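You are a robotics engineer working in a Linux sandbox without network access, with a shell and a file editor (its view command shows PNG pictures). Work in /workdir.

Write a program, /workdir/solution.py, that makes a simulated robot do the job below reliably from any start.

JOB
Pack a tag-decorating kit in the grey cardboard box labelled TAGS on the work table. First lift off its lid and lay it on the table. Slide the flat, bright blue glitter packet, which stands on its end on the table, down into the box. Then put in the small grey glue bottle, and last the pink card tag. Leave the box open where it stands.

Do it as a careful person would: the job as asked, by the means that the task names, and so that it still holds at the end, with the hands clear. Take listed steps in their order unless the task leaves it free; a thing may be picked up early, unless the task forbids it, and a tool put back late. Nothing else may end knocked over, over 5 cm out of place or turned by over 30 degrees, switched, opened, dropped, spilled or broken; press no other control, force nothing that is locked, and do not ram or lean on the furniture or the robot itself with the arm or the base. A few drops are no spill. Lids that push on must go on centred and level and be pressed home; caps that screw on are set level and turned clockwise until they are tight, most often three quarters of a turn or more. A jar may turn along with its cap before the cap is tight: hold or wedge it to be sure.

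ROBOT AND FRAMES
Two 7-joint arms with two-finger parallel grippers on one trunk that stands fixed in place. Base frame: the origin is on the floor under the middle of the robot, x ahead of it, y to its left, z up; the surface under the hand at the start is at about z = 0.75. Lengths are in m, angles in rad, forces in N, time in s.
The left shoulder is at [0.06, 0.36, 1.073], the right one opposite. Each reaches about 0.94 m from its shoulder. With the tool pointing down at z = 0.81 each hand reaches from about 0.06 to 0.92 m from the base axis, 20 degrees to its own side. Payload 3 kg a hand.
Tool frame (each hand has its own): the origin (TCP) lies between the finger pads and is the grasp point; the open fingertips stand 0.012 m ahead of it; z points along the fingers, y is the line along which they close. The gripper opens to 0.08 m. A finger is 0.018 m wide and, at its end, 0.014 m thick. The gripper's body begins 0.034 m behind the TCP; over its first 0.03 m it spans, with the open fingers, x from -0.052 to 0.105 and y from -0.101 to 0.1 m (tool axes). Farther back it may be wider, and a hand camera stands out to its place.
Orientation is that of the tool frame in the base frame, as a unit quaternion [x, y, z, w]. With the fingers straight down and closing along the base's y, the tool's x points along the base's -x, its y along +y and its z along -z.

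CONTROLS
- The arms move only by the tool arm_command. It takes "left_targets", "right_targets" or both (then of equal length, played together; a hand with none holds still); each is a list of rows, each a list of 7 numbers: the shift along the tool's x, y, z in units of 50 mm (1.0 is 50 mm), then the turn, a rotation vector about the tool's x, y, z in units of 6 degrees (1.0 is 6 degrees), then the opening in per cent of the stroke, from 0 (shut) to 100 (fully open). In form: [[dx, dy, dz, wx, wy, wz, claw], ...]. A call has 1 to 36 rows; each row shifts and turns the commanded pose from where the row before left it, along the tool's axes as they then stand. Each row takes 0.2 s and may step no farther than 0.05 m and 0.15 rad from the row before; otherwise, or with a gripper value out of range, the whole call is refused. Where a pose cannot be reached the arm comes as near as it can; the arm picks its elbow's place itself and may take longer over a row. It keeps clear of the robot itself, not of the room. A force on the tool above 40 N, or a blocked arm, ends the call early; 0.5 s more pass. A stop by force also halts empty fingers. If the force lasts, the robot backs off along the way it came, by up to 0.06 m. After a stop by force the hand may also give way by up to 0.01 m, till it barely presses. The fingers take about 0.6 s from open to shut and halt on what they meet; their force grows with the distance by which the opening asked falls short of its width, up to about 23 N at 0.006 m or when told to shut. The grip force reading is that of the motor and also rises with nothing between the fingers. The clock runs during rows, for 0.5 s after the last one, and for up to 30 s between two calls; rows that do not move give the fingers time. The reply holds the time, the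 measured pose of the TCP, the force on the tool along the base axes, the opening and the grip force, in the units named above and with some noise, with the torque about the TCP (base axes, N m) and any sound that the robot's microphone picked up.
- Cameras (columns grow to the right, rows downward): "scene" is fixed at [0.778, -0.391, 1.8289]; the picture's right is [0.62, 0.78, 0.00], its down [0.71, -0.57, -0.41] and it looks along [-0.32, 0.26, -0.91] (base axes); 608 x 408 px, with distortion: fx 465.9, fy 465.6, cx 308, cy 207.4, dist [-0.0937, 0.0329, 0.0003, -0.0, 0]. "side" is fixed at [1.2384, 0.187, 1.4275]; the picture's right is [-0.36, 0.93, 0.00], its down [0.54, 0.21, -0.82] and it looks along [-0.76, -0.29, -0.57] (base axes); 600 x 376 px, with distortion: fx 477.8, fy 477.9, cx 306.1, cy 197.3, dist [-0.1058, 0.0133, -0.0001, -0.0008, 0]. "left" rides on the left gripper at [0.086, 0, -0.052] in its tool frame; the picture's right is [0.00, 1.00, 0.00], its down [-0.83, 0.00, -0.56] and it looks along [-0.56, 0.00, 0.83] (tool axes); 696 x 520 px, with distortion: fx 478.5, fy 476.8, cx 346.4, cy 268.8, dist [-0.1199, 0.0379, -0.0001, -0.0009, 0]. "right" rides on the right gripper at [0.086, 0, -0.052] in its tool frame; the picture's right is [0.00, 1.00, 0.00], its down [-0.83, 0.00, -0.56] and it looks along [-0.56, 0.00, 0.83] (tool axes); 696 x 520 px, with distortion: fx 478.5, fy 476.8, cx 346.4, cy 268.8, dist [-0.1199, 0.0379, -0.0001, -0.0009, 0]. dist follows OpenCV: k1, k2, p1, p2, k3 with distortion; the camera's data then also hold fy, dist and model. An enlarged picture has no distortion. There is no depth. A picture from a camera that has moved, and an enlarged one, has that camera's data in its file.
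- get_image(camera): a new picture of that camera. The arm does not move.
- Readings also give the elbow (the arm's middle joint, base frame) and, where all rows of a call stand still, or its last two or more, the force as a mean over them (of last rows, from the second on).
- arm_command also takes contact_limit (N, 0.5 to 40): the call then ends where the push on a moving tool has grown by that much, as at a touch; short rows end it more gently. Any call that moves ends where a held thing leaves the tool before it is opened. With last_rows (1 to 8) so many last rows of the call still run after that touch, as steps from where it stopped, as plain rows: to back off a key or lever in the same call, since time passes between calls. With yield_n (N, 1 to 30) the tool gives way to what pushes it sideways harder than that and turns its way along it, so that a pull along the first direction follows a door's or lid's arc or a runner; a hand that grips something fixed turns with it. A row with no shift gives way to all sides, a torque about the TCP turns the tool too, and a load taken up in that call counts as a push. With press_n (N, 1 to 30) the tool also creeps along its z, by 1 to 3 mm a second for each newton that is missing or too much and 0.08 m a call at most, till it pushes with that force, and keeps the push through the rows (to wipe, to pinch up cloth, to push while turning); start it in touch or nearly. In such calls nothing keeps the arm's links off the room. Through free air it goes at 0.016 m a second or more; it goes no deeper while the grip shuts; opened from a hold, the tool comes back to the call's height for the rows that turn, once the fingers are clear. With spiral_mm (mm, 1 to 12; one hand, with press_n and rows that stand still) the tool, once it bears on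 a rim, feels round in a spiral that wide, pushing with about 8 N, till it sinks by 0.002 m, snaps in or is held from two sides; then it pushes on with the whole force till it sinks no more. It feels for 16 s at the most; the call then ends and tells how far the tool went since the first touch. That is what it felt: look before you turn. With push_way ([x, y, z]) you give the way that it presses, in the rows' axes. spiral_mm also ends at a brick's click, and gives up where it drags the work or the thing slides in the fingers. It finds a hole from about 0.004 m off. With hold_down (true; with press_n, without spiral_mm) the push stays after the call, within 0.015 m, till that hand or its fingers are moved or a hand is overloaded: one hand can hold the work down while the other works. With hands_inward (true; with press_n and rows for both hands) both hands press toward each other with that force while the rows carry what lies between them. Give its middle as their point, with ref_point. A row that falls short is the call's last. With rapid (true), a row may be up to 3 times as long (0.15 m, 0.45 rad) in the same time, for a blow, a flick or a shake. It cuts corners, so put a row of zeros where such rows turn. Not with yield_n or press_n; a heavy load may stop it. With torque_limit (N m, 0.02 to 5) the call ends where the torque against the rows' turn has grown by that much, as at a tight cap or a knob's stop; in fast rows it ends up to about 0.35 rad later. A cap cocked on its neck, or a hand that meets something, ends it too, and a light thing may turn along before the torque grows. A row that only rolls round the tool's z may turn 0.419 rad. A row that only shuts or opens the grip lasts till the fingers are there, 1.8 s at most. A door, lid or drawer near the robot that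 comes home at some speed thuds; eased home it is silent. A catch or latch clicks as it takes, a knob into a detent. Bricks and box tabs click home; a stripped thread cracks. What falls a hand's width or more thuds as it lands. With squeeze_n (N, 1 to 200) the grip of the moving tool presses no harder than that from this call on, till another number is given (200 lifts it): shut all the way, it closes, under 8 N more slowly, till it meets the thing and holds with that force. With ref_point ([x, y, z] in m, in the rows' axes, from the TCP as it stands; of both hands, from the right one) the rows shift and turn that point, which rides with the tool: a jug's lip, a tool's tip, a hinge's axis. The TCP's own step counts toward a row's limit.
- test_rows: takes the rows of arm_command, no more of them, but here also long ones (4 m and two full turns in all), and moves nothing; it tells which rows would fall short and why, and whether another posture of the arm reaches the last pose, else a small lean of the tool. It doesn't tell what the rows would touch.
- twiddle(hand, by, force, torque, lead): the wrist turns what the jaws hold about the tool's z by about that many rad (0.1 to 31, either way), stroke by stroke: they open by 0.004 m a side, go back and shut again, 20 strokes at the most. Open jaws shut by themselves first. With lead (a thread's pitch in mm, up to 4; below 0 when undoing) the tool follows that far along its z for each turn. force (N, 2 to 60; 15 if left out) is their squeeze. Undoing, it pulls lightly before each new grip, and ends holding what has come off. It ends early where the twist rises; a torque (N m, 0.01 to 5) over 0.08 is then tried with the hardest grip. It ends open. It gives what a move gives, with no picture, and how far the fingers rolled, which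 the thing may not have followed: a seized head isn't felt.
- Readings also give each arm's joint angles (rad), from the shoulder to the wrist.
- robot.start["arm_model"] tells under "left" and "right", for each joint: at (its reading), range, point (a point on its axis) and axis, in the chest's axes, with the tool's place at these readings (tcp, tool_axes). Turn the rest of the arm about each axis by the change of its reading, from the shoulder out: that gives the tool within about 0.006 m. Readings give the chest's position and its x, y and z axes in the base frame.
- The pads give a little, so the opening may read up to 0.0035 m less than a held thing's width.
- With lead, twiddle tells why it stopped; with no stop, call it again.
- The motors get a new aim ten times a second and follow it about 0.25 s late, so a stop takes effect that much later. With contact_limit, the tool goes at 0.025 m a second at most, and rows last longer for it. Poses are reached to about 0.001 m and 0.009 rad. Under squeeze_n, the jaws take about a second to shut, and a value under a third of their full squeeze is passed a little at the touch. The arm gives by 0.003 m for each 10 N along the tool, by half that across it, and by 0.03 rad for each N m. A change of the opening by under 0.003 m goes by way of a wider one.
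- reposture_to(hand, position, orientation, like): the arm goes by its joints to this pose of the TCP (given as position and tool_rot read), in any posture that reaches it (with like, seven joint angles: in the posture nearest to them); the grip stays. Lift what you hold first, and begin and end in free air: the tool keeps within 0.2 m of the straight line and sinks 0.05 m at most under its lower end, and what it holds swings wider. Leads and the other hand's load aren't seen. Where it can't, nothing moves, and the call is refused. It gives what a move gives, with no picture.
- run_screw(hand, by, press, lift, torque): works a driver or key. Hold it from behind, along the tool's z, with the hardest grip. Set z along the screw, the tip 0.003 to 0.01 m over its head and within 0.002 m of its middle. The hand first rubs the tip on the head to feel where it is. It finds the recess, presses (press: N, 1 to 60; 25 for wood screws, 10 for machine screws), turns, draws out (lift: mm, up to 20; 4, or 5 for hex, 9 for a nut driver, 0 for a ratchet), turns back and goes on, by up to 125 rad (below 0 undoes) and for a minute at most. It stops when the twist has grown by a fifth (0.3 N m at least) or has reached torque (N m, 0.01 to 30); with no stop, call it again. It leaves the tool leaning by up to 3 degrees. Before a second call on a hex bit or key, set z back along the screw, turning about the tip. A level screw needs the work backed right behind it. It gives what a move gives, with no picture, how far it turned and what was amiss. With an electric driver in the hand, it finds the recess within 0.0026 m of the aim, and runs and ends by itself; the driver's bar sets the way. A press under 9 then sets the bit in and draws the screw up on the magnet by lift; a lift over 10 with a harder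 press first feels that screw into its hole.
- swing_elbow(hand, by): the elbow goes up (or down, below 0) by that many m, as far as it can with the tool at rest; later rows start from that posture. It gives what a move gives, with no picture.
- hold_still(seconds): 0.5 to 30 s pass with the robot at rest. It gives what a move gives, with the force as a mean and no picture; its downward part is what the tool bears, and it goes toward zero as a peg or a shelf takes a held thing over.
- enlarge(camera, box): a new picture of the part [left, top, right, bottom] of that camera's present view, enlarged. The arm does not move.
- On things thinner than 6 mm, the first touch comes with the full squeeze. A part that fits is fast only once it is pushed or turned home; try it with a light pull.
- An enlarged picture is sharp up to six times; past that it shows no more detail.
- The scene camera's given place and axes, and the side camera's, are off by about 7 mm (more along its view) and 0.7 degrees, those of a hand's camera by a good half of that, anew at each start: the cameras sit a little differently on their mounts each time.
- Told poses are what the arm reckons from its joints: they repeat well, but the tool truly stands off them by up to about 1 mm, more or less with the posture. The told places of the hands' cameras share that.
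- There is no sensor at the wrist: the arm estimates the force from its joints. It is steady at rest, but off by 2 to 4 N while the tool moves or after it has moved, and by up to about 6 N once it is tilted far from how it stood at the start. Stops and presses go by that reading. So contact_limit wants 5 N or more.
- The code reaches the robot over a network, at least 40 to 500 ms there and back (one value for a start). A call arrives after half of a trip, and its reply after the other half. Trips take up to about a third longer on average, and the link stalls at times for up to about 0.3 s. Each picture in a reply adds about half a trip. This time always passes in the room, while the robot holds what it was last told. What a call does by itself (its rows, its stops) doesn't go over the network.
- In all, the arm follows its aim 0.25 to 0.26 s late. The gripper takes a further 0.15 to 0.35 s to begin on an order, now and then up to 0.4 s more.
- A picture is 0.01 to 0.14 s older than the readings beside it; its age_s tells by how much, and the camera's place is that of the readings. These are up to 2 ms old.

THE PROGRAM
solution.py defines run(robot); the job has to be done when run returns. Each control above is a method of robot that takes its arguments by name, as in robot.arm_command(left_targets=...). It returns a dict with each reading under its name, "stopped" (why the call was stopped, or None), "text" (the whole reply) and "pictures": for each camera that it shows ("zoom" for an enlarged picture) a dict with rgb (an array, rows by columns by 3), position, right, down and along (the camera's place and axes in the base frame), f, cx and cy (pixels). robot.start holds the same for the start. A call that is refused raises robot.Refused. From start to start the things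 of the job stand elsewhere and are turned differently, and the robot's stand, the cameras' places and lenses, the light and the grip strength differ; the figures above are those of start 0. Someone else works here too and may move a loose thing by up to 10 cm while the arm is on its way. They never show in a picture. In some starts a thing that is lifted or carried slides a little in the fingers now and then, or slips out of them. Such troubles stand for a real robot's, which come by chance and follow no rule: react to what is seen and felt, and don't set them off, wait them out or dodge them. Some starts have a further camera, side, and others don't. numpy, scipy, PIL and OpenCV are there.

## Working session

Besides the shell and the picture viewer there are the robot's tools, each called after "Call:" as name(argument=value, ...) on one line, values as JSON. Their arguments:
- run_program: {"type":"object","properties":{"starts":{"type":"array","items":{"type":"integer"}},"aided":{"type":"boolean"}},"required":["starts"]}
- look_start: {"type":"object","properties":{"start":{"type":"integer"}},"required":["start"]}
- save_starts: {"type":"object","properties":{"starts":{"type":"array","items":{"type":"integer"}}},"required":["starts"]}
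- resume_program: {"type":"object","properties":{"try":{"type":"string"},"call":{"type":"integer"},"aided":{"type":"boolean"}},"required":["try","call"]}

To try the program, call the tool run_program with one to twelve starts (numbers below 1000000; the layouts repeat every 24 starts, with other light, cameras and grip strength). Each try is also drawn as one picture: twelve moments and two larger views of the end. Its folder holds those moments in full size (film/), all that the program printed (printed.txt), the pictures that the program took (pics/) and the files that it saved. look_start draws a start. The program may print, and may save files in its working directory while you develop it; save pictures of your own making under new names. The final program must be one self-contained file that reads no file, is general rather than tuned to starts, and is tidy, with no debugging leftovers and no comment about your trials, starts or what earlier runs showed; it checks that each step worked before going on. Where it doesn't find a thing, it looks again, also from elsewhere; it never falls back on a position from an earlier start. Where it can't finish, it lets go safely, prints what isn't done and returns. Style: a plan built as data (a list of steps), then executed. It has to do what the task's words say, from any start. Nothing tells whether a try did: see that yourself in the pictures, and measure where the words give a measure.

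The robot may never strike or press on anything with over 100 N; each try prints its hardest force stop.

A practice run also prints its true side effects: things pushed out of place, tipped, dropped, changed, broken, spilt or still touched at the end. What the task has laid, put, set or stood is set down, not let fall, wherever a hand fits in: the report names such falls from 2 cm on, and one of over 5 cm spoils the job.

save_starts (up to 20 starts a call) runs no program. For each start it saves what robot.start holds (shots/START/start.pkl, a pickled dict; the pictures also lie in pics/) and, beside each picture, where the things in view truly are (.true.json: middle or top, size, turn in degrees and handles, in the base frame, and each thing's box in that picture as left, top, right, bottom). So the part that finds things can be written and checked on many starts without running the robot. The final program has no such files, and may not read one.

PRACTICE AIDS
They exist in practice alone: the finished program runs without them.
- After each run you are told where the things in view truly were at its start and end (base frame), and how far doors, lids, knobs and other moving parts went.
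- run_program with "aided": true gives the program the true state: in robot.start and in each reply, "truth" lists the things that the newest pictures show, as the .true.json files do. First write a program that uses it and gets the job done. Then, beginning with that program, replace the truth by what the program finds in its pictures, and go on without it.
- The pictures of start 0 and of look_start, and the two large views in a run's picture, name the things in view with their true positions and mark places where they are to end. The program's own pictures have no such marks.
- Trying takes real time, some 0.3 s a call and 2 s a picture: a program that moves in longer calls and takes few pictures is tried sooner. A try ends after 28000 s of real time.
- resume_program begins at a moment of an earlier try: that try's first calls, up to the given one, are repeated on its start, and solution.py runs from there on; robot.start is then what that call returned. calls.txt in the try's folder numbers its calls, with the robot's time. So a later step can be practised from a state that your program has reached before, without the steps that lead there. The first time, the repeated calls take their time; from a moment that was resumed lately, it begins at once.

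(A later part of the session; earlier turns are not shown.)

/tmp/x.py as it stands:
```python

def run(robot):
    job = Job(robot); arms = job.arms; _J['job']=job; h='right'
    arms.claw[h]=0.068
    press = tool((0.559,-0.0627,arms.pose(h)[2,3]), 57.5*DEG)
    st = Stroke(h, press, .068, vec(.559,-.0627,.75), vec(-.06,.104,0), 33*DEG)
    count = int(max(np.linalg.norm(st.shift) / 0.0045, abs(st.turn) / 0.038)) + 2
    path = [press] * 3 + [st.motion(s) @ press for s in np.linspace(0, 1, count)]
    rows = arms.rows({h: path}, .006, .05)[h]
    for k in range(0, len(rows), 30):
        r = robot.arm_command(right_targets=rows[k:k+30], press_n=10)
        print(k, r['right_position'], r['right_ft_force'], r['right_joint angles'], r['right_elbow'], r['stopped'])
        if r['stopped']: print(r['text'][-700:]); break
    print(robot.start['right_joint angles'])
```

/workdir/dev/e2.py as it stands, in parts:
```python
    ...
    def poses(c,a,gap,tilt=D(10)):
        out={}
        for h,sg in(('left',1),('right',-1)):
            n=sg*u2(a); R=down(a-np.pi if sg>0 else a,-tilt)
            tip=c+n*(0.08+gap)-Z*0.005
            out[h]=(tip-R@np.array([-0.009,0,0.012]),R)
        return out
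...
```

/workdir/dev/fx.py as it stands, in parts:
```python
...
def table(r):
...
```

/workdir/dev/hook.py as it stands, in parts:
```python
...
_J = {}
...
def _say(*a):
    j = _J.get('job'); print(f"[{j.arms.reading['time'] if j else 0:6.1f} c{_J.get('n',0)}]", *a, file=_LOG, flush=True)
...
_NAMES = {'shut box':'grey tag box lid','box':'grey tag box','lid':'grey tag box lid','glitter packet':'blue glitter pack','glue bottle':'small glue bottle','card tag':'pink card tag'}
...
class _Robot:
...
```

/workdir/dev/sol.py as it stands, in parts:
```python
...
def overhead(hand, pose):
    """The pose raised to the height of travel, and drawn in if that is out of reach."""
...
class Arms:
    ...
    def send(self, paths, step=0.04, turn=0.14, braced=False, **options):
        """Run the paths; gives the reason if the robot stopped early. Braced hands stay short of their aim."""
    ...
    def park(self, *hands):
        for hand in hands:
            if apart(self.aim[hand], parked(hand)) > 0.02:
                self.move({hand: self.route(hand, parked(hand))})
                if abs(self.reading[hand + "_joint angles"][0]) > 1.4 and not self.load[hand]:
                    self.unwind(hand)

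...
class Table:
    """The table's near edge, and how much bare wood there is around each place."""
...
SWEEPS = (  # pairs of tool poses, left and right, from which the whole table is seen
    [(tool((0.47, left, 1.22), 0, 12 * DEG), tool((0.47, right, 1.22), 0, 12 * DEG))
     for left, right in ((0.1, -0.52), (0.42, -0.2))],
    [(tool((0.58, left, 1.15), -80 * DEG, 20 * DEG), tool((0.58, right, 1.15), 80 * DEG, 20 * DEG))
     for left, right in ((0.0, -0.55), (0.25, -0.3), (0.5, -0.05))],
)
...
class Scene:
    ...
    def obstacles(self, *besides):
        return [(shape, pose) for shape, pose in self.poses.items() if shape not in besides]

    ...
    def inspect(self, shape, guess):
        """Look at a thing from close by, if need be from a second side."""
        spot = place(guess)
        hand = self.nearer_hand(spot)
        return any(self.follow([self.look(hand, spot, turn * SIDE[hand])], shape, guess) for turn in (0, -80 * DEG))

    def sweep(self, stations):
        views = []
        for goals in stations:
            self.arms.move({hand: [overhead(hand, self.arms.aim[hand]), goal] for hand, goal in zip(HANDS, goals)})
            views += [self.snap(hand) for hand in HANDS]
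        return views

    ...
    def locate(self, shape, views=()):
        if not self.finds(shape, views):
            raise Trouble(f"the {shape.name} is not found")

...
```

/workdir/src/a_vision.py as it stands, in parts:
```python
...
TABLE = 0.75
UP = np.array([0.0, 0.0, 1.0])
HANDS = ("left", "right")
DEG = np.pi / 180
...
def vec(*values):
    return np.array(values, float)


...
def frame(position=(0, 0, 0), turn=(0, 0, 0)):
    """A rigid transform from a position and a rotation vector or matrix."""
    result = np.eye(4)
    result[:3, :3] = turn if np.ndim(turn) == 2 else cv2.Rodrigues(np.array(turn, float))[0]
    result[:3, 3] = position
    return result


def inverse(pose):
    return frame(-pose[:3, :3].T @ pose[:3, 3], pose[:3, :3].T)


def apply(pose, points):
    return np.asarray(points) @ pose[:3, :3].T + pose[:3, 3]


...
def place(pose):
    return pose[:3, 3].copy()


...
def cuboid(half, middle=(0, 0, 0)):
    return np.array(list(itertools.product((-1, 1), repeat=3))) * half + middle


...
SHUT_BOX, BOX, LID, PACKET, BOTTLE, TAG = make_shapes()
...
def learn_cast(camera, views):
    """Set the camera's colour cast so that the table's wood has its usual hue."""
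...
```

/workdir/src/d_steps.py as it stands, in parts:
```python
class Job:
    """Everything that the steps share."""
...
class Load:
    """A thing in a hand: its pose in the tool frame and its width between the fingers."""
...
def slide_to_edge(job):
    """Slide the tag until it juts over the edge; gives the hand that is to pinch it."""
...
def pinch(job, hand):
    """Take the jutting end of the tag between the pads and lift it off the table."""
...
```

```bash
cd /workdir; cat dev/hook.py; cat build.sh; cat lg.sh; cat dev/drop.py; cat dev/t_pinch.py; ls; ls dev
```

```text
# ======== development hook (not part of the final program)
import time as _time, pickle as _pickle, traceback as _tb
np.set_printoptions(precision=3, suppress=True, linewidth=200)
_J = {}
_LOG = open('log.txt', 'w')
def _say(*a):
    j = _J.get('job'); print(f"[{j.arms.reading['time'] if j else 0:6.1f} c{_J.get('n',0)}]", *a, file=_LOG, flush=True)
def _fmt(p): return f"{place(p)*1000 if True else 0}".replace('\n','') + f" x{np.degrees(bearing(p[:3,0])):.1f} z{p[:3,2].round(2)}"
_NAMES = {'shut box':'grey tag box lid','box':'grey tag box','lid':'grey tag box lid','glitter packet':'blue glitter pack','glue bottle':'small glue bottle','card tag':'pink card tag'}
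def _true(shape):
    t = _J.get('truth', {}).get(_NAMES[shape.name]); return '' if not t else f"TRUE {np.array(t['centre'])*1000} {t['yaw']} tilt {t.get('tilt')}"
class _Robot:
    def __init__(s, r): s.r = r; s.start = r.start; s.Refused = r.Refused
    def __getattr__(s, name):
        def call(**k):
            out = getattr(s.r, name)(**k); _J['n'] = _J.get('n', 0) + 1
            for t in out.get('truth') or []: _J.setdefault('truth', {})[t['name']] = t
            if name == 'test_rows' and 'fall short' in out['text']: _say('   test:', out['text'][:260].replace('\n', ' '))
            if name == 'reposture_to': _say('   REPOSTURE', k['hand'], out[k['hand'] + '_joint angles'], out['stopped'])
            if name == 'arm_command':
                for w in ('thud', 'click', 'crack', 'sound'):
                    if w in out['text']: _say('   SOUND', out['text'][max(0, out['text'].index(w)-60):][:160].replace('\n', ' ')); break
            return out
        return call
_send = Arms.send
def _send2(self, paths, step=0.04, turn=0.14, **o):
    r = _send(self, paths, step, turn, **o); o.pop('braced', 0)
    for h, p in paths.items():
        s = stance(h, self.pose(h))
        _say(f"  {h[0]} {(s[:3]*1000).round(1)} {np.degrees(s[3:]).round(1)} err {((place(self.pose(h))-place(p[-1]))*1000).round(1)} {np.degrees(angle_between(self.pose(h),p[-1])):.1f} F {self.force(h)} op {self.opening(h)} q{np.array(self.reading[h + '_joint angles'])[[0, 2, 4]].round(1)}", o or '', (r or '')[:100].replace('the force on the tool changed by as much as was asked', 'touch').split('; the comm')[0], self.reading[h + '_wrist_torque'] if r else '')
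    return r
Arms.send = _send2
_fit = fit
def fit(views, shape, pose, *a, **k):
    s = _fit(views, shape, pose, *a, **k); _J['last'] = s; return s
_follow = Scene.follow
def _follow2(self, views, shape, guess=None):
    g = self.poses[shape] if guess is None else guess
    ok = _follow(self, views, shape, guess); p = self.poses[shape] if ok else g
    vs = [self.unblocked(v, shape, p) for v in views]; s = _fit(vs, shape, p, reaches=(3,))
    _say(f"follow {shape.name} {ok} m{s.match:.2f} s{s.seen:.2f} {(place(p)*1000).round(1)} x{np.degrees(bearing(p[:3,0])):.1f} up{p[2,2]:.0f} moved {apart(p,g)*1000:.1f}", _true(shape))
    if not ok or s.match < 0.8: _draw(vs[0], shape, p, 'weak')
    return ok
Scene.follow = _follow2
_cal = Scene.calibrate
def _cal2(self, hand, shape, guess):
    ok = _cal(self, hand, shape, guess); s = _J['last']; _say(f"calibrate {hand} {shape.name} {ok} m{s.match:.2f} s{s.seen:.2f} {(place(s.pose)*1000).round(1)}", _true(shape)); return ok
Scene.calibrate = _cal2
def _draw(v, sh, pose, tag):
    im = np.ascontiguousarray((v.rgb[:, :, ::-1] * (0.6 + 0.4 * v.open[..., None])).astype('u1'))
    p, m, n, f, fr = edges(v, sh, pose, 3 * v.doubt(sh, pose))
    for a, b, c in zip(v.project(apply(pose, p)), f, fr):
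        if c: cv2.circle(im, tuple(int(x) for x in a.round()), 1, (0, 255, 0) if b else (0, 0, 255), -1)
    cv2.imwrite(f"dbg_{_J['n']:03d}_{tag}_{sh.name.split()[-1]}.jpg", im)
_see = see_load
def see_load(job, hand, view):
    ok = _see(job, hand, view); l = job.arms.load[hand]; w = job.arms.pose(hand) @ l.pose; s = _fit([view], l.shape, w, SWIVELLED*1e-3, reaches=(3,))
    _say(f"load {l.shape.name} {ok} m{s.match:.2f} s{s.seen:.2f} in hand {(place(l.pose)*1000).round(1)} lean {np.degrees(np.arcsin(l.pose[:2,2])).round(1)} world {(place(w)*1000).round(1)}", _true(l.shape))
    _draw(view, l.shape, w, 'load'); return ok
_shown = shown_inside
def shown_inside(view, shape, mouth):
    c = view.colour("pale" if shape is BOTTLE else shape.colour); ok = _shown(view, shape, mouth)
    _say('inside', shape.name, ok, int(((c > 0.5) & mouth).sum()), _true(shape), _true(BOX))
    np.savez_compressed(f"in_{_J['n']:03d}_{shape.name.split()[-1]}.npz", rgb=view.rgb.astype('u1'), mouth=mouth, cast=view.camera.cast); return ok
def _wrap(name, show=lambda r: ''):
    f = globals()[name]
    def g(*a, **k):
        t = _time.process_time(); _say('>', name)
        try: r = f(*a, **k)
        except Trouble as e: _say('! Trouble in', name, str(e)[:200]); raise
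        _say('<', name, show(r), f'cpu {_time.process_time()-t:.1f}'); return r
    globals()[name] = g
_h = lambda h: np.append((h[:3]*1000).round(), [np.degrees(h[3]).round(), h[4]*1000, *np.degrees(h[5:])])
_wrap('straddle_lid', lambda r: (_h(r[0]), _h(r[1]))); _wrap('lid_place', _h); _wrap('clamp_lid', str)
for _n in ('fetch', 'choose_berth', 'slide_to_edge'): _wrap(_n, str)
for _n in ('shove', 'set_down', 'stow', 'pinch', 'show_tag'): _wrap(_n)
_wrap('next_stroke', lambda s: f"{s.hand} op {s.opening} shift {(s.shift*1000).round()} turn {np.degrees(s.turn):.0f}")
_attempt = attempt
def attempt(job, action):
    _J['job'] = job
    def act(job):
        try: return action(job)
        except Exception as e: _say('TROUBLE', str(e)[:300] if isinstance(e, Trouble) else _tb.format_exc()); raise
    r = _attempt(job, act)
    if action is survey and job.scene.table: _say('edge', job.scene.table.edge, np.degrees(job.scene.table.inward), [(c.mount*1000).round(1) for c in job.scene.cameras.values()]); cv2.imwrite('room.jpg', np.uint8(np.clip(np.vstack([job.scene.table.to_clutter, job.scene.table.to_objects])*2500, 0, 255)))
    return r
_run = run
def run(robot):
    import io, contextlib
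    buf = io.StringIO(); t = _time.time()
    try:
        with contextlib.redirect_stdout(buf): _run(_Robot(robot))
    except Exception: _say(_tb.format_exc()); print(_tb.format_exc()[-700:])
    lines = buf.getvalue().splitlines()
    print(sum(l.startswith('Done') for l in lines), 'done;', ' | '.join(l[:110] for l in lines if not l.startswith('Done')), f"calls {_J['n']} sim {_J['job'].arms.reading['time']} real {_time.time()-t:.0f} MB {__import__('resource').getrusage(0).ru_maxrss//1024}")
#!/bin/bash
cd /workdir; cat src/a_vision.py src/b_arms.py src/c_scene.py src/d_steps.py > dev/sol.py
if [ "$1" = final ]; then cp dev/sol.py solution.py; else cat dev/sol.py dev/hook.py $1 > solution.py; fi
python3 -m py_compile solution.py; wc -l dev/sol.py
#!/bin/bash
# lg.sh run from-pattern n : log without plain moves
sed -n "/$2/,\$p" runs/$1/log.txt | grep -v "^\[.*\]   [lr] \[.*op [0-9.]* q\[[^]]*\] *\({[^}]*}\)\? *$" | grep -v "follow box True\|^\[.*\] [<>] \|! Trouble" | sed 's/; the commanded pose.*//; s/TRUE \(.*\) TRUE.*/T \1/' | cut -c1-170 | head -${3:-40}

# forced drops (development only)
_line = line_up
_dropped = set()
def line_up(job, hand, aside):
    arms = job.arms; load = arms.load[hand]
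    if load.shape is not TAG and load.shape not in _dropped:
        _dropped.add(load.shape)
        rng = np.random.default_rng(int(abs(arms.robot.start['left_position'][0]) * 1e4) + len(_dropped))
        slot, pose = cheapest(stowings(job, hand, load), 'x')
        a, b = overhead(hand, arms.aim[hand]), overhead(hand, pose)
        share = rng.choice([-0.5, 0, 0.3, 0.6])
        arms.park(OTHER[hand])
        path = [between(arms.aim[hand], a, 0.5)] if share < 0 else [a, tool(*(lambda s: (s[:3], *s[3:]))(stance(hand, a) * (1 - share) + stance(hand, b) * share))]
        arms.move({hand: path}, step=0.03, turn=0.1)
        arms.claw[hand] = load.width + 0.004
        arms.send({hand: [frame((0,0,0)) @ arms.aim[hand] @ frame((0.01, 0, 0), (0, 0.25 * rng.uniform(-1, 1), 0))]}, step=0.003, turn=0.05)
        arms.load[hand] = None
        _say('FORCED DROP', load.shape.name, share)
        raise Trouble('forced drop')
    return _line(job, hand, aside)

def run(robot):
    job = Job(_Robot(robot)); _J['job'] = job; arms = job.arms; hand = 'right'
    def pic():
        job.scene.robot.get_image(camera=hand); t = _J['truth']['pink card tag']
        return f"{np.array(t['centre'])*1000} {t['yaw']} tilt {t['tilt']} z {t['foot_top_z']}"
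    base = arms.pose(hand); up = base[:3, 1] * np.sign(base[2, 1])
    pic(); c0 = np.array(_J['truth']['pink card tag']['centre'])
    arms.grip(hand, 0.032)
    for h in (0.004, 0.0055, 0.007, 0.009, 0.006):
        c = np.array(_J['truth']['pink card tag']['centre']) - c0; c[2] = 0
        goal = shifted(base, up * h + c)
        arms.move({hand: [goal]}); arms.trim(hand, goal)
        f0 = arms.force(hand)
        arms.grip(hand, 0, squeeze_n=4); print(h, 'shut', arms.opening(hand), (arms.force(hand) - f0).round(1), ((place(arms.pose(hand)) - place(goal))*1000).round(1), pic())
        if h != 0.006:
            arms.grip(hand, 0.032, squeeze_n=200); print('   open', pic())
    for height in (0.01, 0.025, 0.05, 0.09):
        s = arms.send({hand: [shifted(goal, height * (UP + 0.05 * heading(0)))]}, step=0.005); print(height, arms.opening(hand), (s or '')[:60], pic())
    arms.grip(hand, 0, squeeze_n=200); pic()
    print('in hand', apply(inverse(arms.pose(hand)), np.array(_J['truth']['pink card tag']['centre'])) * 1000)
__pycache__
build.sh
dev
ed.py
lg.sh
mont.py
mt.py
pics
runs
shots
solution.py
src
st.py
start0
tab.py
all24.py
col.py
drop.py
e2.py
e3.py
e4.py
e5.py
e6.py
e7.py
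fx.py
h1.py
hook.py
kin.py
layouts.pkl
lid24.py
lp.py
mc.py
mc2.py
mc3.py
mktables.py
mock.py
ortho.py
rect.py
shape1.py
sol.py
t1.py
t10.py
t2.py
t3.py
t4.py
t5.py
t6.py
t7.py
t8.py
t9.py
t_pinch.py
t_x.py
table0.pkl
table1.pkl
table10.pkl
table11.pkl
table2.pkl
table3.pkl
table4.pkl
table5.pkl
table6.pkl
table7.pkl
table8.pkl
table9.pkl
tables.pkl
tables_old.pkl
tv.py
view1.py
x_lib.py
```

```bash
cd /workdir; ./lg.sh 033_start160 "> pinch" 60; ls runs/033_start160 runs/033_start160/pics | head -120 | tr '\n' ' '
```

```text
[ 364.1 c167] follow card tag True m1.00 s0.89 [431.1 101.1 750.4] x93.5 up0 moved 1.5 TRUE [431. 102. 750.] -87.0 tilt 0
[ 375.9 c172]   r [386.3  98.4 777.5] [93.2 -0.2 56. ] err [-0.7 -0.  -1.2] 0.2 F [-2.3 -2.  -0.8] op 0.0048 q[ 1.4 -0.3 -1.7]  stopped in row 5 (right hand): the held th
[ 389.7 c177]   r [ 526.5 -172.6 1040. ] [ 7.9 -0.  -0. ] err [-3.4 24.6  0. ] 7.9 F [-0.8 -0.5 -1.7] op 0.0003 q[ 0.6 -0.2 -0. ]  stopped in row 18 (right hand): the hel
[ 389.7 c177] TROUBLE stopped in row 18 (right hand): the held thing left the tool
[ 403.7 c186] follow card tag False m0.00 s1.00 [651.3 -80.2 750.4] x96.9 up0 moved 0.0 TRUE [ 572. -192.  886.] -103.0 tilt 157
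[ 408.3 c188] follow card tag False m0.00 s1.00 [651.3 -80.2 750.4] x96.9 up0 moved 0.0 TRUE [ 572. -192.  886.] -103.0 tilt 157
[ 428.5 c200] inside card tag True 13428 T [ 572. -192.  886.] -103.0 tilt 157
runs/033_start160: calls.txt dbg_091_load_packet.jpg dbg_114_load_bottle.jpg dbg_186_weak_tag.jpg dbg_188_weak_tag.jpg film film.png in_098_packet.npz in_124_bottle.npz in_200_tag.npz log.txt pics printed.txt room.jpg solution.py  runs/033_start160/pics: 000_left.json 000_left.png 000_right.json 000_right.png 000_scene.json 000_scene.png 000_side.json 000_side.png 002_left.json 002_left.png 003_right.json 003_right.png 006_left.json 006_left.png 007_right.json 007_right.png 011_left.json 011_left.png 014_left.json 014_left.png 016_left.json 016_left.png 020_right.json 020_right.png 023_right.json 023_right.png 025_right.json 025_right.png 028_right.json 028_right.png 032_left.json 032_left.png 036_right.json 036_right.png 040_left.json 040_left.png 048_left.json 048_left.png 049_right.json 049_right.png 051_left.json 051_left.png 052_right.json 052_right.png 062_left.json 062_left.png 063_right.json 063_right.png 073_left.json 073_left.png 077_right.json 077_right.png 082_right.json 082_right.png 093_left.json 093_left.png 094_right.json 094_right.png 096_left.json 096_left.png 097_right.json 097_right.png 101_right.json 101_right.png 103_right.json 103_right.png 107_right.json 107_right.png 115_right.json 115_right.png 123_right.json 123_right.png 127_left.json 127_left.png 131_left.json 131_left.png 142_left.json 142_left.png 153_right.json 153_right.png 157_left.json 157_left.png 163_left.json 163_left.png 169_left.json 169_left.png 173_left.json 173_left.png 179_left.json 179_left.png 184_right.json 184_right.png 189_right.json 189_right.png 193_right.json 193_right.png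 198_right.json 198_right.png 202_right.json 202_right.png 216_left.json 216_left.png 
```

```bash
cd /workdir; grep -h "left the tool" runs/0[23]*_start*/log.txt | wc -l; for f in runs/0[23]*_start*/log.txt; do n=$(grep -c "TROUBLE.*\(left the tool\|slipped\|not in the fingers\)" $f); [ $n -gt 0 ] && echo "$f $n: $(grep -B40 "TROUBLE.*\(left the tool\|slipped\|not in the fingers\)" $f | grep "Trouble in\|TROUBLE" | sed 's/.*Trouble in \([a-z_]*\).*/\1/; s/.*TROUBLE.*/|/' | tr '\n' ' ')"; done
```

```text
204
runs/020_start69/log.txt 3: stow | set_down | set_down | stow | 
runs/020_start87/log.txt 3: stow | fetch | stow | 
runs/022_start102/log.txt 1: fetch | 
runs/022_start110/log.txt 1: fetch | 
runs/022_start111/log.txt 1: fetch | 
runs/025_start124/log.txt 3: fetch | stow | show_tag stow | 
runs/025_start130/log.txt 2: stow | fetch | 
runs/025_start142/log.txt 2: fetch | stow | 
runs/027_start128/log.txt 2: set_down | set_down | 
runs/027_start129/log.txt 3: fetch | stow | set_down | 
runs/027_start132/log.txt 1: fetch | 
runs/028_start144/log.txt 1: show_tag stow | 
runs/028_start146/log.txt 2: stow | show_tag stow | 
runs/028_start147/log.txt 4: fetch | fetch | show_tag stow | show_tag stow | 
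runs/028_start151/log.txt 1: stow | 
runs/032_start153/log.txt 1: pinch | 
runs/032_start157/log.txt 1: fetch | 
runs/033_start160/log.txt 2: fetch | show_tag stow | 
runs/033_start163/log.txt 3: fetch | set_down | fetch | 
runs/033_start164/log.txt 4: stow | pinch | show_tag stow | show_tag stow | 
runs/033_start165/log.txt 1: fetch | 
runs/033_start167/log.txt 2: fetch | fetch | 
```

```bash
cd /workdir; for r in 033_start160 033_start163 033_start164 028_start147 028_start146; do echo "== $r"; cat runs/$r/printed.txt | cut -c1-600; done; ls runs | tr '\n' ' '; grep -h "left the tool" runs/033_start160/calls.txt | cut -c1-300
```

```text
== 033_start160
5 done; Trouble: stopped in row 2 (right hand): the held thing left the tool; the commanded pose is now the measured o | Trouble: stopped in row 18 (right hand): the held thing left the tool; the commanded pose is now the measured  calls 201 sim 432.4 real 432 MB 274
== 033_start163
3 done; Trouble: stopped in row 2 (right hand): the held thing left the tool; the commanded pose is now the measured o | Trouble: stopped in row 24 (right hand): the held thing left the tool; the commanded pose is now the measured  | Trouble: stopped in row 10 (left hand): the held thing left the tool; the commanded pose is now the measured o | Trouble: the glue bottle keeps moving | Trouble: the glue bottle keeps moving | Trouble: the glue bottle keeps moving | Trouble: the glue bottle keeps moving | Not done: put the glue bottle into the box; put the card tag into the box calls 288 sim 562.9
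== 033_start164
4 done; Trouble: stopped in row 6 (left hand): the held thing left the tool; the commanded pose is now the measured on | Trouble: the glue bottle is not found | Trouble: the glue bottle is not found | Trouble: the glue bottle is not found | Trouble: the glue bottle is not found | Trouble: the card tag catches on the way in | Trouble: stopped in row 14 (right hand): the held thing left the tool; the commanded pose is now the measured  | Trouble: the card tag catches on the way in | Trouble: the card tag catches on the way in | Trouble: the card tag catches on the way in | Trouble: stopped in ro
== 028_start147
5 done; Trouble: stopped in row 6 (right hand): the held thing left the tool; the commanded pose is now the measured o | Trouble: stopped in row 6 (right hand): the held thing left the tool; the commanded pose is now the measured o | Trouble: the right hand fell short of its goal | Trouble: stopped in row 10 (right hand): the held thing left the tool; the commanded pose is now the measured  | Trouble: stopped in row 1 (right hand): the held thing left the tool; the commanded pose is now the measured o calls 308 sim 683.8 real 796 MB 274
== 028_start146
5 done; Trouble: stopped in row 2 (right hand): the held thing left the tool; the commanded pose is now the measured o | Trouble: stopped in row 9 (right hand): the held thing left the tool; the commanded pose is now the measured o calls 244 sim 542.2 real 640 MB 274
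003_start0 004_start2 005_start3 006_start3 007_start3 008_start3 009_start3 010_start2 011_start2 012_start24 012_start25 012_start26 012_start27 012_start28 012_start29 012_start30 012_start31 012_start32 012_start33 012_start34 012_start35 013_start38 014_start38 015_start38 015_start40 016_start48 016_start49 016_start52 016_start54 016_start57 016_start59 016_start61 016_start63 016_start65 016_start67 016_start68 016_start71 017_start48 018_start48 019_start48 019_start50 019_start51 019_start53 019_start54 019_start55 019_start56 019_start57 019_start59 019_start63 019_start67 019_start68 020_start58 020_start60 020_start66 020_start69 020_start70 020_start76 020_start78 020_start87 021_start51 022_start101 022_start102 022_start103 022_start106 022_start108 022_start110 022_start111 022_start112 022_start115 022_start117 022_start98 022_start99 023_start110 024_start110 025_start124 025_start126 025_start130 025_start132 025_start134 025_start138 025_start141 025_start142 026_start124 027_start121 027_start123 027_start125 027_start126 027_start128 027_start129 027_start131 027_start132 028_start144 028_start145 028_start146 028_start147 028_start148 028_start149 028_start150 028_start151 029_start144 030_start144 031_start144 032_start152 032_start153 032_start154 032_start155 032_start156 032_start157 032_start158 032_start159 033_start160 033_start161 033_start162 033_start163 033_start164 033_start165 033_start166 033_start167 
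```

```bash
cd /workdir; for f in runs/0[23]*_start*/log.txt; do grep -A25 "TROUBLE.*\(left the tool\|slipped\|not in the fingers\)" $f | awk -v f=$(basename $(dirname $f)) '/TROUBLE.*(left the tool|slipped|not in the fingers)/{want=1} want&&/(follow|inside) (glitter|glue|card).*TRUE/{sub(/.*(follow|inside) /,""); n=$1" "$2; sub(/^[^T]*T(rue)?[^T]*TRUE/,""); print f, n, substr($0,1,60); want=0}'; done
```

```text
020_start69 glitter packet  [ 559. -146.  820.] 122.0 tilt 0
020_start69 glitter packet  [ 559. -146.  820.] 122.0 tilt 0
020_start69 glue bottle  [ 559. -145.  820.] 122.0 tilt 0
020_start87 glitter packet  [ 535. -340.  820.] 96.0 tilt 0
020_start87 glitter packet  [ 535. -340.  820.] 96.0 tilt 0
020_start87 glue bottle  [ 535. -340.  820.] 96.0 tilt 0
022_start102 glitter packet  [ 468. -247.  806.] 47.0 tilt 0
022_start110 glitter packet  [ 531. -174.  770.] 154.0 tilt 90
022_start111 glitter packet  [ 415. -460.  806.] -159.0 tilt 0
025_start124 glitter packet  [ 544. -479.  806.] 120.0 tilt 0
025_start124 glue bottle  [554. -24. 792.] -40.0 tilt 0
025_start124 card tag  [561. -62. 750.] -123.0 tilt 180
025_start130 glitter packet  [ 570. -314.  806.] -149.0 tilt 0
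025_start130 glue bottle  [595. 106. 792.] -105.0 tilt 0
025_start142 glitter packet  [ 554. -507.  806.] 160.0 tilt 0
025_start142 glitter packet  [ 568. -567.  770.] 165.0 tilt 90
027_start128 glue bottle  [ 630. -514.  764.] -60.0 tilt 90
027_start128 glue bottle  [ 627. -609.  764.] 51.0 tilt 90
027_start129 glitter packet  [ 494. -415.  806.] -14.0 tilt 0
027_start129 glitter packet  [ 472. -535.  770.] 6.0 tilt 90
027_start129 glitter packet  [ 489. -615.  771.] -15.0 tilt 89
027_start132 glitter packet  [ 609. -283.  786.] 129.0 tilt 90
028_start144 card tag  [552. -53. 820.] -132.0 tilt 0
028_start146 glitter packet  [ 470. -332.  770.] -93.0 tilt 90
028_start146 card tag  [512. -37. 750.] 176.0 tilt 180
028_start147 glitter packet  [ 592. -348.  806.] -156.0 tilt 0
028_start147 glitter packet  [ 447. -369.  770.] -25.0 tilt 90
028_start147 card tag  [547.  41. 750.] -102.0 tilt 180
028_start147 card tag  [444.  98. 750.] -92.0 tilt 180
028_start151 glitter packet  [ 706. -257.  770.] 23.0 tilt 90
032_start153 card tag  [382.  52. 750.] 91.0 tilt 0
032_start157 glue bottle  [685. -49. 792.] 150.0 tilt 0
033_start160 glitter packet  [ 473. -395.  806.] 73.0 tilt 0
033_start160 card tag card tag False m0.00 s1.00 [651.3 -80.2 750.4] x96.9 up0 mov
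033_start163 glue bottle  [418. 270. 764.] -129.0 tilt 90
033_start163 glue bottle  [ 421. -211.  764.] -95.0 tilt 90
033_start163 glue bottle  [ 487. -213.  792.] -123.0 tilt 180
033_start164 glue bottle glue bottle False m0.28 s1.00 [ 632.5 -942.4  764. ] x97.8 u
033_start164 card tag  [440.  92. 750.] -89.0 tilt 0
033_start164 card tag  [496. -31. 750.] -123.0 tilt 180
033_start164 card tag  [494. -57. 750.] -129.0 tilt 0
033_start165 glitter packet  [ 585. -414.  806.] 171.0 tilt 0
033_start167 glue bottle  [ 650. -201.  792.] 159.0 tilt 0
033_start167 glue bottle  [ 666. -122.  764.] 168.0 tilt 90
```

```bash
cd /workdir; ./lg.sh 033_start164 "follow glue bottle True" 14 | cut -c1-190; echo; grep "contact_limit': 6\|inside" runs/033_start164/log.txt | cut -c1-175 | sed -n 1,22p; cat > dev/t_x.py <<'E'

def run(robot):
    robot.hold_still(seconds=2)
    print('idle')
E
./build.sh dev/t_x.py
```

```text
[  75.3 c30] follow glue bottle True m0.76 s1.00 [ 557.  -176.9  792.5] x-10.4 up1 moved 3.8 TRUE [ 559. -176.  792.] 107.0 tilt 0
[  75.3 c30] edge 0.3590000000000001 0.0 [array([ 2. , -0.3, -1.1, -2.4,  3.9,  0.4]), array([-5.1,  0.7,  0.6, -7.3, -4. ,  1.5])]
[  91.5 c37] follow shut box True m1.00 s0.83 [ 444.9 -187.2  820. ] x93.5 up1 moved 0.9 TRUE [ 446. -186.  882.] -86.0 tilt 0
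[  95.9 c40] follow shut box True m0.99 s0.51 [ 445.1 -187.1  820. ] x93.4 up1 moved 0.2 TRUE [ 446. -186.  882.] -86.0 tilt 0
[ 112.9 c47] follow card tag True m1.00 s0.50 [408.5 108.1 750.4] x149.6 up-0 moved 2.5 TRUE [409. 111. 750.] -31.0 tilt 0
[ 135.7 c54] follow lid True m1.00 s1.00 [518.3 280.6 761. ] x89.9 up1 moved 0.9 TRUE [519. 281. 761.] -91.0 tilt 0
[ 142.6 c57] follow glitter packet True m1.00 s1.00 [ 605.8 -584.2  805.5] x64.8 up1 moved 0.1 TRUE [ 607. -584.  806.] 65.0 tilt 0
[ 150.6 c61] follow glitter packet True m1.00 s1.00 [ 605.5 -585.2  805.5] x64.7 up1 moved 1.1 TRUE [ 607. -584.  806.] 65.0 tilt 0
[ 166.5 c68] load glitter packet True m1.00 s0.53 in hand [ 0.  -0.  51.9] lean [-0. -0.] world [ 444.6 -165.6  957.5] TRUE [ 446. -165.  959.] 4.0 tilt 1
[ 168.4 c70] load glitter packet True m0.99 s0.53 in hand [ 0.  -0.  51.6] lean [-0. -0.] world [ 443.4 -165.9  960.6] TRUE [ 445. -165.  963.] 4.0 tilt 1
[ 186.4 c76] inside glitter packet True 10320 T [ 445. -165.  810.] 3.0 tilt 0
[ 189.4 c78] follow glue bottle True m0.75 s1.00 [ 556.9 -176.9  792.5] x-10.7 up1 moved 0.1 TRUE [ 559. -176.  792.] 107.0 tilt 0
[ 205.3 c83] follow glue bottle True m0.83 s1.00 [ 558.9 -176.3  792.5] x-10.4 up1 moved 2.0 TRUE [ 559. -176.  792.] 107.0 tilt 0
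[ 219.0 c89]   l [ 465.  -207.6 1030.2] [-172.     0.1   -0.1] err [36.6 13.  38.2] 4.4 F [-0.6  0.5 -0.6] op 0.0 q[ 1.1 -0.2  0.1]  stopped in row 6 (left hand): the hel

[ 177.1 c71]   r [ 444.2 -165.8  859.8] [3.3 0.1 0.1] err [ 0.9 -0.1  1.6] 0.2 F [-1.5  0.7  1.8] op 0.0397 q[ 0.4  0.1 -0. ] {'contact_limit': 6}  
[ 186.4 c76] inside glitter packet True 10320 TRUE [ 445. -165.  810.] 3.0 tilt 0 TRUE [ 446. -186.  820.] -86.0 tilt 0
[ 695.7 c271] inside glue bottle True 1557 TRUE [ 452. -206.  792.] 86.0 tilt 43 TRUE [ 447. -186.  820.] -86.0 tilt 0
[ 846.6 c323]   r [ 453.6 -222.1  910.4] [94.2  0.2 -0.1] err [-0.1 -0.1 57.4] 0.1 F [-1.4  0.   1.8] op 0.0 q[ 0.4 -0.1 -0. ] {'contact_limit': 6} stopped in row 6 (right han
[ 876.4 c332]   r [ 451.7 -221.8  910. ] [94.2  0.   0.2] err [ 0.5  0.8 56.5] 0.2 F [-1.2  0.1  0.3] op 0.0 q[ 0.4 -0.1 -0. ] {'contact_limit': 6} stopped in row 6 (right han
[ 906.6 c341]   r [ 454.5 -221.3  910.7] [94.3  0.   0.2] err [-0.4 -0.2 57.6] 0.1 F [-1.1  0.1 -0.7] op 0.0 q[ 0.4 -0.1 -0. ] {'contact_limit': 6} stopped in row 6 (right han
[ 936.7 c350]   r [ 448.9 -221.7  909. ] [94.3 -0.2  0. ] err [-0.2  0.3 55.9] 0.2 F [-1.4  0.2  0. ] op 0.0 q[ 0.4 -0.  -0. ] {'contact_limit': 6} stopped in row 6 (right han
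[ 968.0 c360]   r [ 456.8 -221.6  910.8] [94.6  0.3  0.1] err [ 0.1 -0.5 58. ] 0.3 F [-2.3 -0.9  0.3] op 0.0 q[ 0.4 -0.  -0. ] {'contact_limit': 6} stopped in row 6 (right han
[1213.0 c454]   r [ 453.9 -222.   909. ] [93.9  0.3  0.2] err [ 0.6 -0.2 56.1] 0.4 F [ 0.3 -0.6  0.2] op 0.0 q[-0.2  0.6  0.1] {'contact_limit': 6} stopped in row 6 (right han
[1241.9 c462]   r [ 450.4 -221.5  908.3] [93.9 -0.3 -0.2] err [-0.7  0.4 55. ] 0.3 F [ 0.5 -0.4 -0.1] op 0.0 q[-0.2  0.5  0.1] {'contact_limit': 6} stopped in row 6 (right han
[1270.7 c470]   r [ 456.  -222.2  909. ] [93.8 -0.  -0.2] err [ 0.9 -0.1 56.1] 0.2 F [ 0.2 -0.7 -0.8] op 0.0 q[-0.1  0.5  0.1] {'contact_limit': 6} stopped in row 6 (right han
[1303.5 c481]   r [ 449.1 -221.9  907.3] [93.9  0.1 -0.4] err [ 0.3  0.3 54.4] 0.1 F [-1.3  0.   0.7] op 0.0 q[-0.1  0.4  0.1] {'contact_limit': 6} stopped in row 6 (right han
[1335.0 c491]   r [ 457.2 -221.1  909.3] [94.3 -0.3  0. ] err [-0.2  0.7 56.2] 0.3 F [-0.8 -1.1 -2.4] op 0.0 q[-0.1  0.4  0.1] {'contact_limit': 6} stopped in row 6 (right han
[1473.2 c541]   r [ 453.1 -221.7  908.6] [94.1  0.   0.2] err [ 0.2 -0.5 55.1] 0.1 F [-1.3 -1.4 -2.1] op 0.0 q[-1.4  1.7 -0.8] {'contact_limit': 6} stopped in row 6 (right han
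[1503.3 c550]   r [ 451.4 -222.1  907.3] [94.3 -0.  -0.2] err [ 0.3  0.1 54. ] 0.3 F [-1.   0.1 -0.2] op 0.0 q[-1.4  1.7 -0.8] {'contact_limit': 6} stopped in row 6 (right han
[1533.5 c559]   r [ 454.9 -221.8  908.1] [94.   0.   0.2] err [ 0.  -0.3 55.3] 0.4 F [-0.8 -1.5  0.7] op 0.0 q[-1.4  1.7 -0.8] {'contact_limit': 6} stopped in row 6 (right han
[1562.3 c567]   r [ 448.7 -221.4  907.5] [94.   0.1 -0.1] err [-0.1  0.4 54.9] 0.1 F [-1.2 -1.   0.1] op 0.0 q[-1.4  1.7 -0.8] {'contact_limit': 6} stopped in row 6 (right han
[1592.5 c576]   r [ 457.6 -221.   908.6] [94.2 -0.3 -0.1] err [ 0.2  0.4 55.3] 0.4 F [-0.1 -0.9  0.4] op 0.0 q[-1.4  1.7 -0.8] {'contact_limit': 6} stopped in row 6 (right han
[1753.5 c633]   r [ 453.3 -222.4  907.8] [94.2  0.4  0.2] err [ 0.7 -0.7 54. ] 0.4 F [ 0.2  0.  -0.4] op 0.0 q[-1.4  1.7 -0.8] {'contact_limit': 6} stopped in row 6 (right han
[1786.2 c644]   r [ 451.1 -222.8  907.5] [94.1  0.2 -0.2] err [ 0.  -0.9 54.4] 0.1 F [-1.1 -3.1 -0.6] op 0.0 q[-1.4  1.7 -0.8] {'contact_limit': 6} stopped in row 6 (right han
[1816.5 c653]   r [ 455.8 -221.7  908.2] [94.  -0.2 -0.2] err [ 0.8  0.3 55.3] 0.3 F [-0.2 -1.5 -0.4] op 0.0 q[-1.4  1.7 -0.8] {'contact_limit': 6} stopped in row 6 (right han
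[1846.7 c662]   r [ 449.5 -222.   907.4] [94.1 -0.2  0.1] err [ 0.5  0.5 54. ] 0.2 F [-1.4  0.7 -0.1] op 0.0 q[-1.4  1.7 -0.8] {'contact_limit': 6} stopped in row 6 (right han
1777 dev/sol.py
```

Call:
resume_program(try="033_start164", call=125, aided=true)

```text
start 164: the program ran to its end; ended at 318 s after 1 calls; force stops 0; side effects: none; picture: runs/034_start164/film.png
truly, at the start (base frame, m): grey tag box lid middle [0.446, -0.186, 0.882], turned -86.0 degrees; work table top [0.78, -0.05, 0.75], turned -90.0 degrees; blue glitter pack middle [0.607, -0.584, 0.806], turned 65.0 degrees; small glue bottle middle [0.559, -0.176, 0.792], turned 107.0 degrees; pink card tag middle [0.409, 0.111, 0.75], turned -31.0 degrees; grey tag box middle [0.446, -0.186, 0.82], turned -86.0 degrees
truly, at the end (base frame, m): grey tag box lid middle [0.519, 0.281, 0.761], turned -91.0 degrees; work table top [0.78, -0.05, 0.75], turned -90.0 degrees; blue glitter pack middle [0.445, -0.165, 0.81], turned 3.0 degrees; grey box top [0.447, -0.186, 0.754], turned -86.0 degrees; small glue bottle middle [0.452, -0.206, 0.792], turned 86.0 degrees; pink card tag middle [0.409, 0.111, 0.75], turned -31.0 degrees
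truly, parts that move: punch lever turns from 0 (shut) to 13 (open) degrees: -0 at the start, -0 to -0 on the way, -0 at the end; punch pin slides from 0 (shut) to 9 (open) mm: 0 at the start, 0 to 0 on the way, 0 at the end; heat tool switch slides from 0 (shut) to 9 (open) mm: 0 at the start, 0 to 0 on the way, 0 at the end
idle
```

```bash
cd /workdir; cat dev/lp.py dev/fx.py dev/mock.py ed.py; sed -n 1,60p dev/mc3.py; grep -n "edge " runs/033_start160/log.txt runs/033_start163/log.txt | cut -c1-220; grep -n "inside\|> pinch\|> stow\|> choose_berth" runs/033_start160/log.txt | cut -c1-100
```

```text
import sys,json,glob,re,cv2,numpy as np
sys.path.insert(0,'/workdir/dev'); import sol; from sol import *
np.set_printoptions(precision=1,suppress=True,linewidth=200)
def pic(f):
    d=json.load(open(f[:-4]+'.json')); d['rgb']=cv2.imread(f)[:,:,::-1].copy(); return d
def runviews(r):
    cams={h:Camera() for h in HANDS}; fs=[f for f in sorted(glob.glob(f'/workdir/runs/{r}/pics/*.png')) if '/000_' not in f]
    V=[View(pic(f),cams[f[:-4].split('_')[-1]]) for f in fs]
    for v,f in zip(V,fs): v.name=f.split('/')[-1][:-4]
    for h in HANDS: learn_cast(cams[h],[v for v in V[:4] if v.camera is cams[h]])
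    l=[l for l in open(f'/workdir/runs/{r}/log.txt') if '] edge ' in l]
    if l:
        for h,m in zip(HANDS,re.findall(r'array\(\[(.*?)\]\)',l[0])): cams[h].mount=np.array(m.split(','),float)/1000
    return V,cams
import sys; sys.path.insert(0,'/workdir/dev')
from lp import *
from mc import layout
cam=frame(CAMERA_AT,Rotation.from_matrix(np.column_stack([(0,1,0),(-.829,0,-.559),(-.559,0,.829)])).as_matrix())
def table(r):
    f=f'/workdir/runs/{r}/log.txt'; i=int(r.split('start')[1])%24
    l=[l for l in open(f) if '] edge ' in l]
    n=int(re.search(r' c(\d+)\]',l[0])[1]); A=runviews(r)[0]
    A=[v.without(apply(v.told@inverse(cam),fg) for fg in fingers(.08,.004)) for v in A]
    V=[v for v in A if int(v.name[:3])<=n][-20:]
    sc=layout(i,(BOX,PACKET,BOTTLE,TAG)).scene
    sc.table=Table(V,[apply(p,cuboid(s.half+.012)) for s,p in sc.obstacles()])
    return sc,V,[v for v in A if int(v.name[:3])>n]
if __name__=='__main__':
  for r,spot in (('027_start126',(.596,.562)),('027_start121',(.516,.608))):
    sc,V,W=table(r); t=sc.table; s=vec(*spot,TABLE)[None]
    print(r,len(V),t.room(s),t.lookup(t.tints['blue'],s),sum(sample(v.open,v.project(s)[None])[0,0] for v in V))
import sys, pickle, time
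sys.path.insert(0, '/workdir/dev')
from sol import *
import sol
np.set_printoptions(precision=3, suppress=True, linewidth=200)
class R:
    start = {f'{h}_{k}': v for h in HANDS for k, v in (('position', place(parked(h))), ('tool_rot', [0,1,0,0]), ('opening', .08))}
def mock(edge=0.41):
    job = Job(R()); job.arms.park = lambda *h: None; job.arms.can_follow = lambda p: True
    t = Table.__new__(Table); t.edge, t.inward = edge, 0.0
    G = Table.GRID
    clutter = (G[...,0] > edge + 0.32) | (G[...,1] > 0.49) | (G[...,1] < -0.62)
    t.to_clutter = t.to_objects = distance_transform_edt(~clutter) * Table.CELL
    job.scene.table = t
    return job
def put(job, shape, x, y, yaw, tip=(0,0,0)):
    job.scene.poses[shape] = shape.resting((x, y), frame(turn=UP*yaw*DEG) @ frame(turn=tip))
SIDE_, EDGE_ = (np.pi/2,0,0), (0,np.pi/2,0)
def sub(f,a,b,n=1):
    f=f if '/' in f else {'a':'src/a_vision.py','b':'src/b_arms.py','c':'src/c_scene.py','d':'src/d_steps.py','h':'dev/hook.py'}[f]
    s=open('/workdir/'+f).read(); assert s.count(a)>=1,(f,a)
    if n==1: assert s.count(a)==1,(f,a,s.count(a))
    open('/workdir/'+f,'w').write(s.replace(a,b))
import sys; sys.path.insert(0,'/workdir/dev')
from all24 import *
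rng=np.random.default_rng(int(sys.argv[1])); res={}; verbose=len(sys.argv)>3
for k in range(int(sys.argv[2])):
    i=k%24
    for shape,tip,name in ((PACKET,SIDE_,'flat'),(PACKET,EDGE_,'edge'),(PACKET,(0,0,0),'stand'),(BOTTLE,SIDE_,'bottle'),(BOTTLE,(0,0,0),'bstand')):
        job,_=real(i,(BOX,PACKET,BOTTLE,TAG) if shape is PACKET else (BOX,BOTTLE,TAG)); sc=job.scene; p0=place(sc.poses[BOX]); by=np.degrees(bearing(sc.poses[BOX][:3,0]))
        while True:
            p=p0+rng.uniform(.05,.15)*heading(rng.uniform(0,7)); yaw=by+90*rng.integers(4)+rng.normal()*12; put(job,shape,p[0],p[1],yaw,tip)
            g=BOX.distance(sc.poses[BOX],apply(sc.poses[shape],shell(shape.half))).min()
            if sc.gap(apply(sc.poses[shape],shell(shape.half)),shape,TAG)>0.001 and g<.015 and sc.table.inside(p)>.02: break
        r='no'; t=time.process_time(); loc=apply(inverse(sc.poses[BOX]),p)[:2]
        for n in range(4):
            if plan(job,shape): r=f'ok{n}'; break
            c,s=min(shoves(job,shape),key=lambda o:o[0],default=(np.inf,0))
            if not np.isfinite(c): break
            sc.poses[shape]=shifted(sc.poses[shape],s[2]*.85)
        if r=='no' and verbose: print(i,name,n,p[:2],'box',p0[:2],round(by),'local',loc,round(wrap(yaw-by,180)),round(g,3),flush=True)
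        res.setdefault(name,[]).append(r)
for n,r in res.items(): print(n,{k:r.count(k) for k in sorted(set(r))})
runs/033_start160/log.txt:26:[  64.9 c31] edge 0.40700000000000014 0.25 [array([-5. , -4.1,  5.2, -0.5,  0.4, -1.2]), array([-0.5, -0.1, -2.1,  0.5, -4.4,  2.6])]
runs/033_start160/log.txt:191:[ 356.9 c164] < slide_to_edge right cpu 1.3
runs/033_start163/log.txt:26:[  66.5 c31] edge 0.3590000000000001 0.0 [array([ 1.1,  1.8,  2.6, -9.7, -2.9,  1.2]), array([  5.2,  -4.1, -12.1,  -0.7,   2.3,  -1.7])]
99:[ 176.1 c89] > stow
111:[ 198.9 c98] inside glitter packet True 10399 TRUE [ 547. -180.  810.] 138.0 tilt 0 TRUE [ 533. 
127:[ 224.4 c112] > stow
142:[ 253.6 c124] inside glue bottle True 756 TRUE [ 497. -209.  796.] 128.0 tilt 0 TRUE [ 532. -197
147:[ 260.7 c127] > choose_berth
192:[ 356.9 c164] > pinch
206:[ 385.5 c176] > stow
230:[ 428.5 c200] inside card tag True 13428 TRUE [ 572. -192.  886.] -103.0 tilt 157 TRUE [ 532. -1
```

```bash
cd /workdir; cp -r src src_bak_033; cat > dev/state.py <<'E'

# saved states (development only)
import re as _re
_SH = {s.name: s for s in (SHUT_BOX, BOX, LID, PACKET, BOTTLE, TAG)}
def save_state(job, name=None):
    a, s = job.arms, job.scene
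    d = dict(poses={k.name: v for k, v in s.poses.items()}, packed={k.name: v for k, v in job.packed.items()}, released=[k.name for k in job.released],
             cams={h: (c.mount, c.cast) for h, c in s.cameras.items()}, aim=a.aim, claw=a.claw,
             load={h: l and (l.shape.name, l.pose, l.width) for h, l in a.load.items()}, table={k: (v.astype('f4') if isinstance(v, np.ndarray) else v) for k, v in s.table.__dict__.items()})
    _pickle.dump(d, open(name or f"state_{_J['n']:03d}.pkl", 'wb')); _say('STATE saved')
def load_state(robot, path):
    job = Job(_Robot(robot)); _J['job'] = job; d = _pickle.load(open('/workdir/runs/' + path, 'rb')); a, s = job.arms, job.scene
    s.poses = {_SH[k]: v for k, v in d['poses'].items()}; job.packed = {_SH[k]: v for k, v in d['packed'].items()}; job.released = {_SH[k] for k in d['released']}
    for h, (m, c) in d['cams'].items(): s.cameras[h].mount, s.cameras[h].cast = m, c
    a.aim, a.claw = d['aim'], d['claw']; a.load = {h: l and Load(_SH[l[0]], l[1], l[2]) for h, l in d['load'].items()}
    s.table = Table.__new__(Table); s.table.__dict__.update(d['table']); return job
def rebuild(robot, run, inside=(PACKET, BOTTLE), known=(TAG,)):
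    job = Job(_Robot(robot)); _J['job'] = job; s = job.scene
    for h in HANDS: job.arms.send({h: [overhead(h, job.arms.aim[h])]})
    job.arms.park(*HANDS)
    l = [l for l in open(f'/workdir/runs/{run}/log.txt') if '] edge ' in l][0]
    for h, m in zip(HANDS, _re.findall(r'array\(\[(.*?)\]\)', l)): s.cameras[h].mount = np.array(m.split(','), float) / 1000
    views = s.sweep(SWEEPS[0]) + s.sweep(SWEEPS[1])
    for c in s.cameras.values(): learn_cast(c, [v for v in views if v.camera is c])
    def tp(shape, tip=(0, 0, 0)):
        t = _J['truth'][_NAMES[shape.name]]; return frame(t['centre'], frame(turn=UP * t['yaw'] * DEG)[:3, :3] @ frame(turn=tip)[:3, :3])
    s.poses = {BOX: tp(BOX), LID: tp(LID)}; s.poses[BOX][2, 3] = TABLE + BOX.half[2]
    for sh in inside: job.packed[sh] = inverse(s.poses[BOX]) @ tp(sh); job.released.add(sh)
    bodies = [apply(p, cuboid(sh.half + 0.008)) for sh, p in s.obstacles()] + [apply(frame(place(tp(sh))), cuboid(vec(0.06, 0.06, 0.045))) for sh in (BOTTLE, TAG)]
    s.table = Table(views, bodies); s.views.clear()
    _say('edge', s.table.edge, np.degrees(s.table.inward), [(c.mount*1000).round(1) for c in s.cameras.values()])
    for sh in (BOX, LID): s.inspect(sh, s.poses[sh])
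    for sh in known: s.locate(sh, views)
    return job
E
cat > dev/t_x.py <<'E'

def run(robot):
    job = rebuild(robot, '033_start160')
    hand = slide_to_edge(job); pinch(job, hand); save_state(job); print('calls', _J['n'])
E
cat dev/state.py dev/t_x.py > /tmp/x.py; ./build.sh /tmp/x.py
```

```text
1777 dev/sol.py
```

Call:
resume_program(try="033_start160", call=125, aided=true)

```text
start 160: the program ran to its end; ended at 422 s after 74 calls; force stops 0; side effects: tag pink is still touched; picture: runs/035_start160/film.png
truly, at the start (base frame, m): grey tag box lid middle [0.533, -0.196, 0.882], turned 47.0 degrees; work table top [0.83, 0.0, 0.75], turned -90.0 degrees; blue glitter pack middle [0.476, -0.373, 0.806], turned 90.0 degrees; small glue bottle middle [0.652, 0.157, 0.792], turned 147.0 degrees; pink card tag middle [0.659, 0.347, 0.75], turned -17.0 degrees; grey tag box middle [0.533, -0.196, 0.82], turned 47.0 degrees; wooden paste brush middle [0.75, 0.21, 0.758], turned -88.0 degrees
truly, at the end (base frame, m): grey tag box lid middle [0.507, 0.362, 0.761], turned 60.0 degrees; work table top [0.83, 0.0, 0.75], turned -90.0 degrees; blue glitter pack middle [0.546, -0.18, 0.81], turned 138.0 degrees; small glue bottle middle [0.497, -0.209, 0.796], turned 128.0 degrees; pink card tag middle [0.484, 0.102, 0.978], turned -86.0 degrees; grey tag box middle [0.532, -0.197, 0.82], turned 48.0 degrees; wooden paste brush middle [0.75, 0.21, 0.758], turned -88.0 degrees; blue glued book block middle [0.553, 0.66, 0.786], turned 3.0 degrees; red flat brush middle [0.764, -0.01, 0.758], turned -86.0 degrees; rust glued book block middle [0.55, 0.66, 0.762], turned 0.0 degrees; rubber stamp middle [0.705, 0.595,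 0.789], turned -90.0 degrees
truly, parts that move: punch lever turns from 0 (shut) to 13 (open) degrees: -0 at the start, -0 to -0 on the way, -0 at the end; journal front cover turns from 90 (shut) to 0 (open) degrees: 88.7 at the start, 88.7 to 88.7 on the way, 88.7 at the end; wide green page turns from 156 (shut) to 15 (open) degrees: 15 at the start, 15 to 15 on the way, 15 at the end; pink and orange flap turns from 0 (shut) to 180 (open) degrees: 0 at the start, 0 to 0 on the way, 0 at the end; rust orange flap turns from 0 (shut) to 180 (open) degrees: 0 at the start, 0 to 0 on the way, 0 at the end; red orange flap turns from 0 (shut) to 180 (open) degrees: 0 at the start, 0 to 0 on the way, 0 at the end; dark page turns from 164 (shut) to 23 (open) degrees: 163.5 at the start, 163.5 to 163.5 on the way, 163.5 at the end; journal back cover turns from 90 (shut) to 180 (open) degrees: 89.7 at the start, 89.7 to 89.7 on the way, 89.7 at the end
calls 74
```

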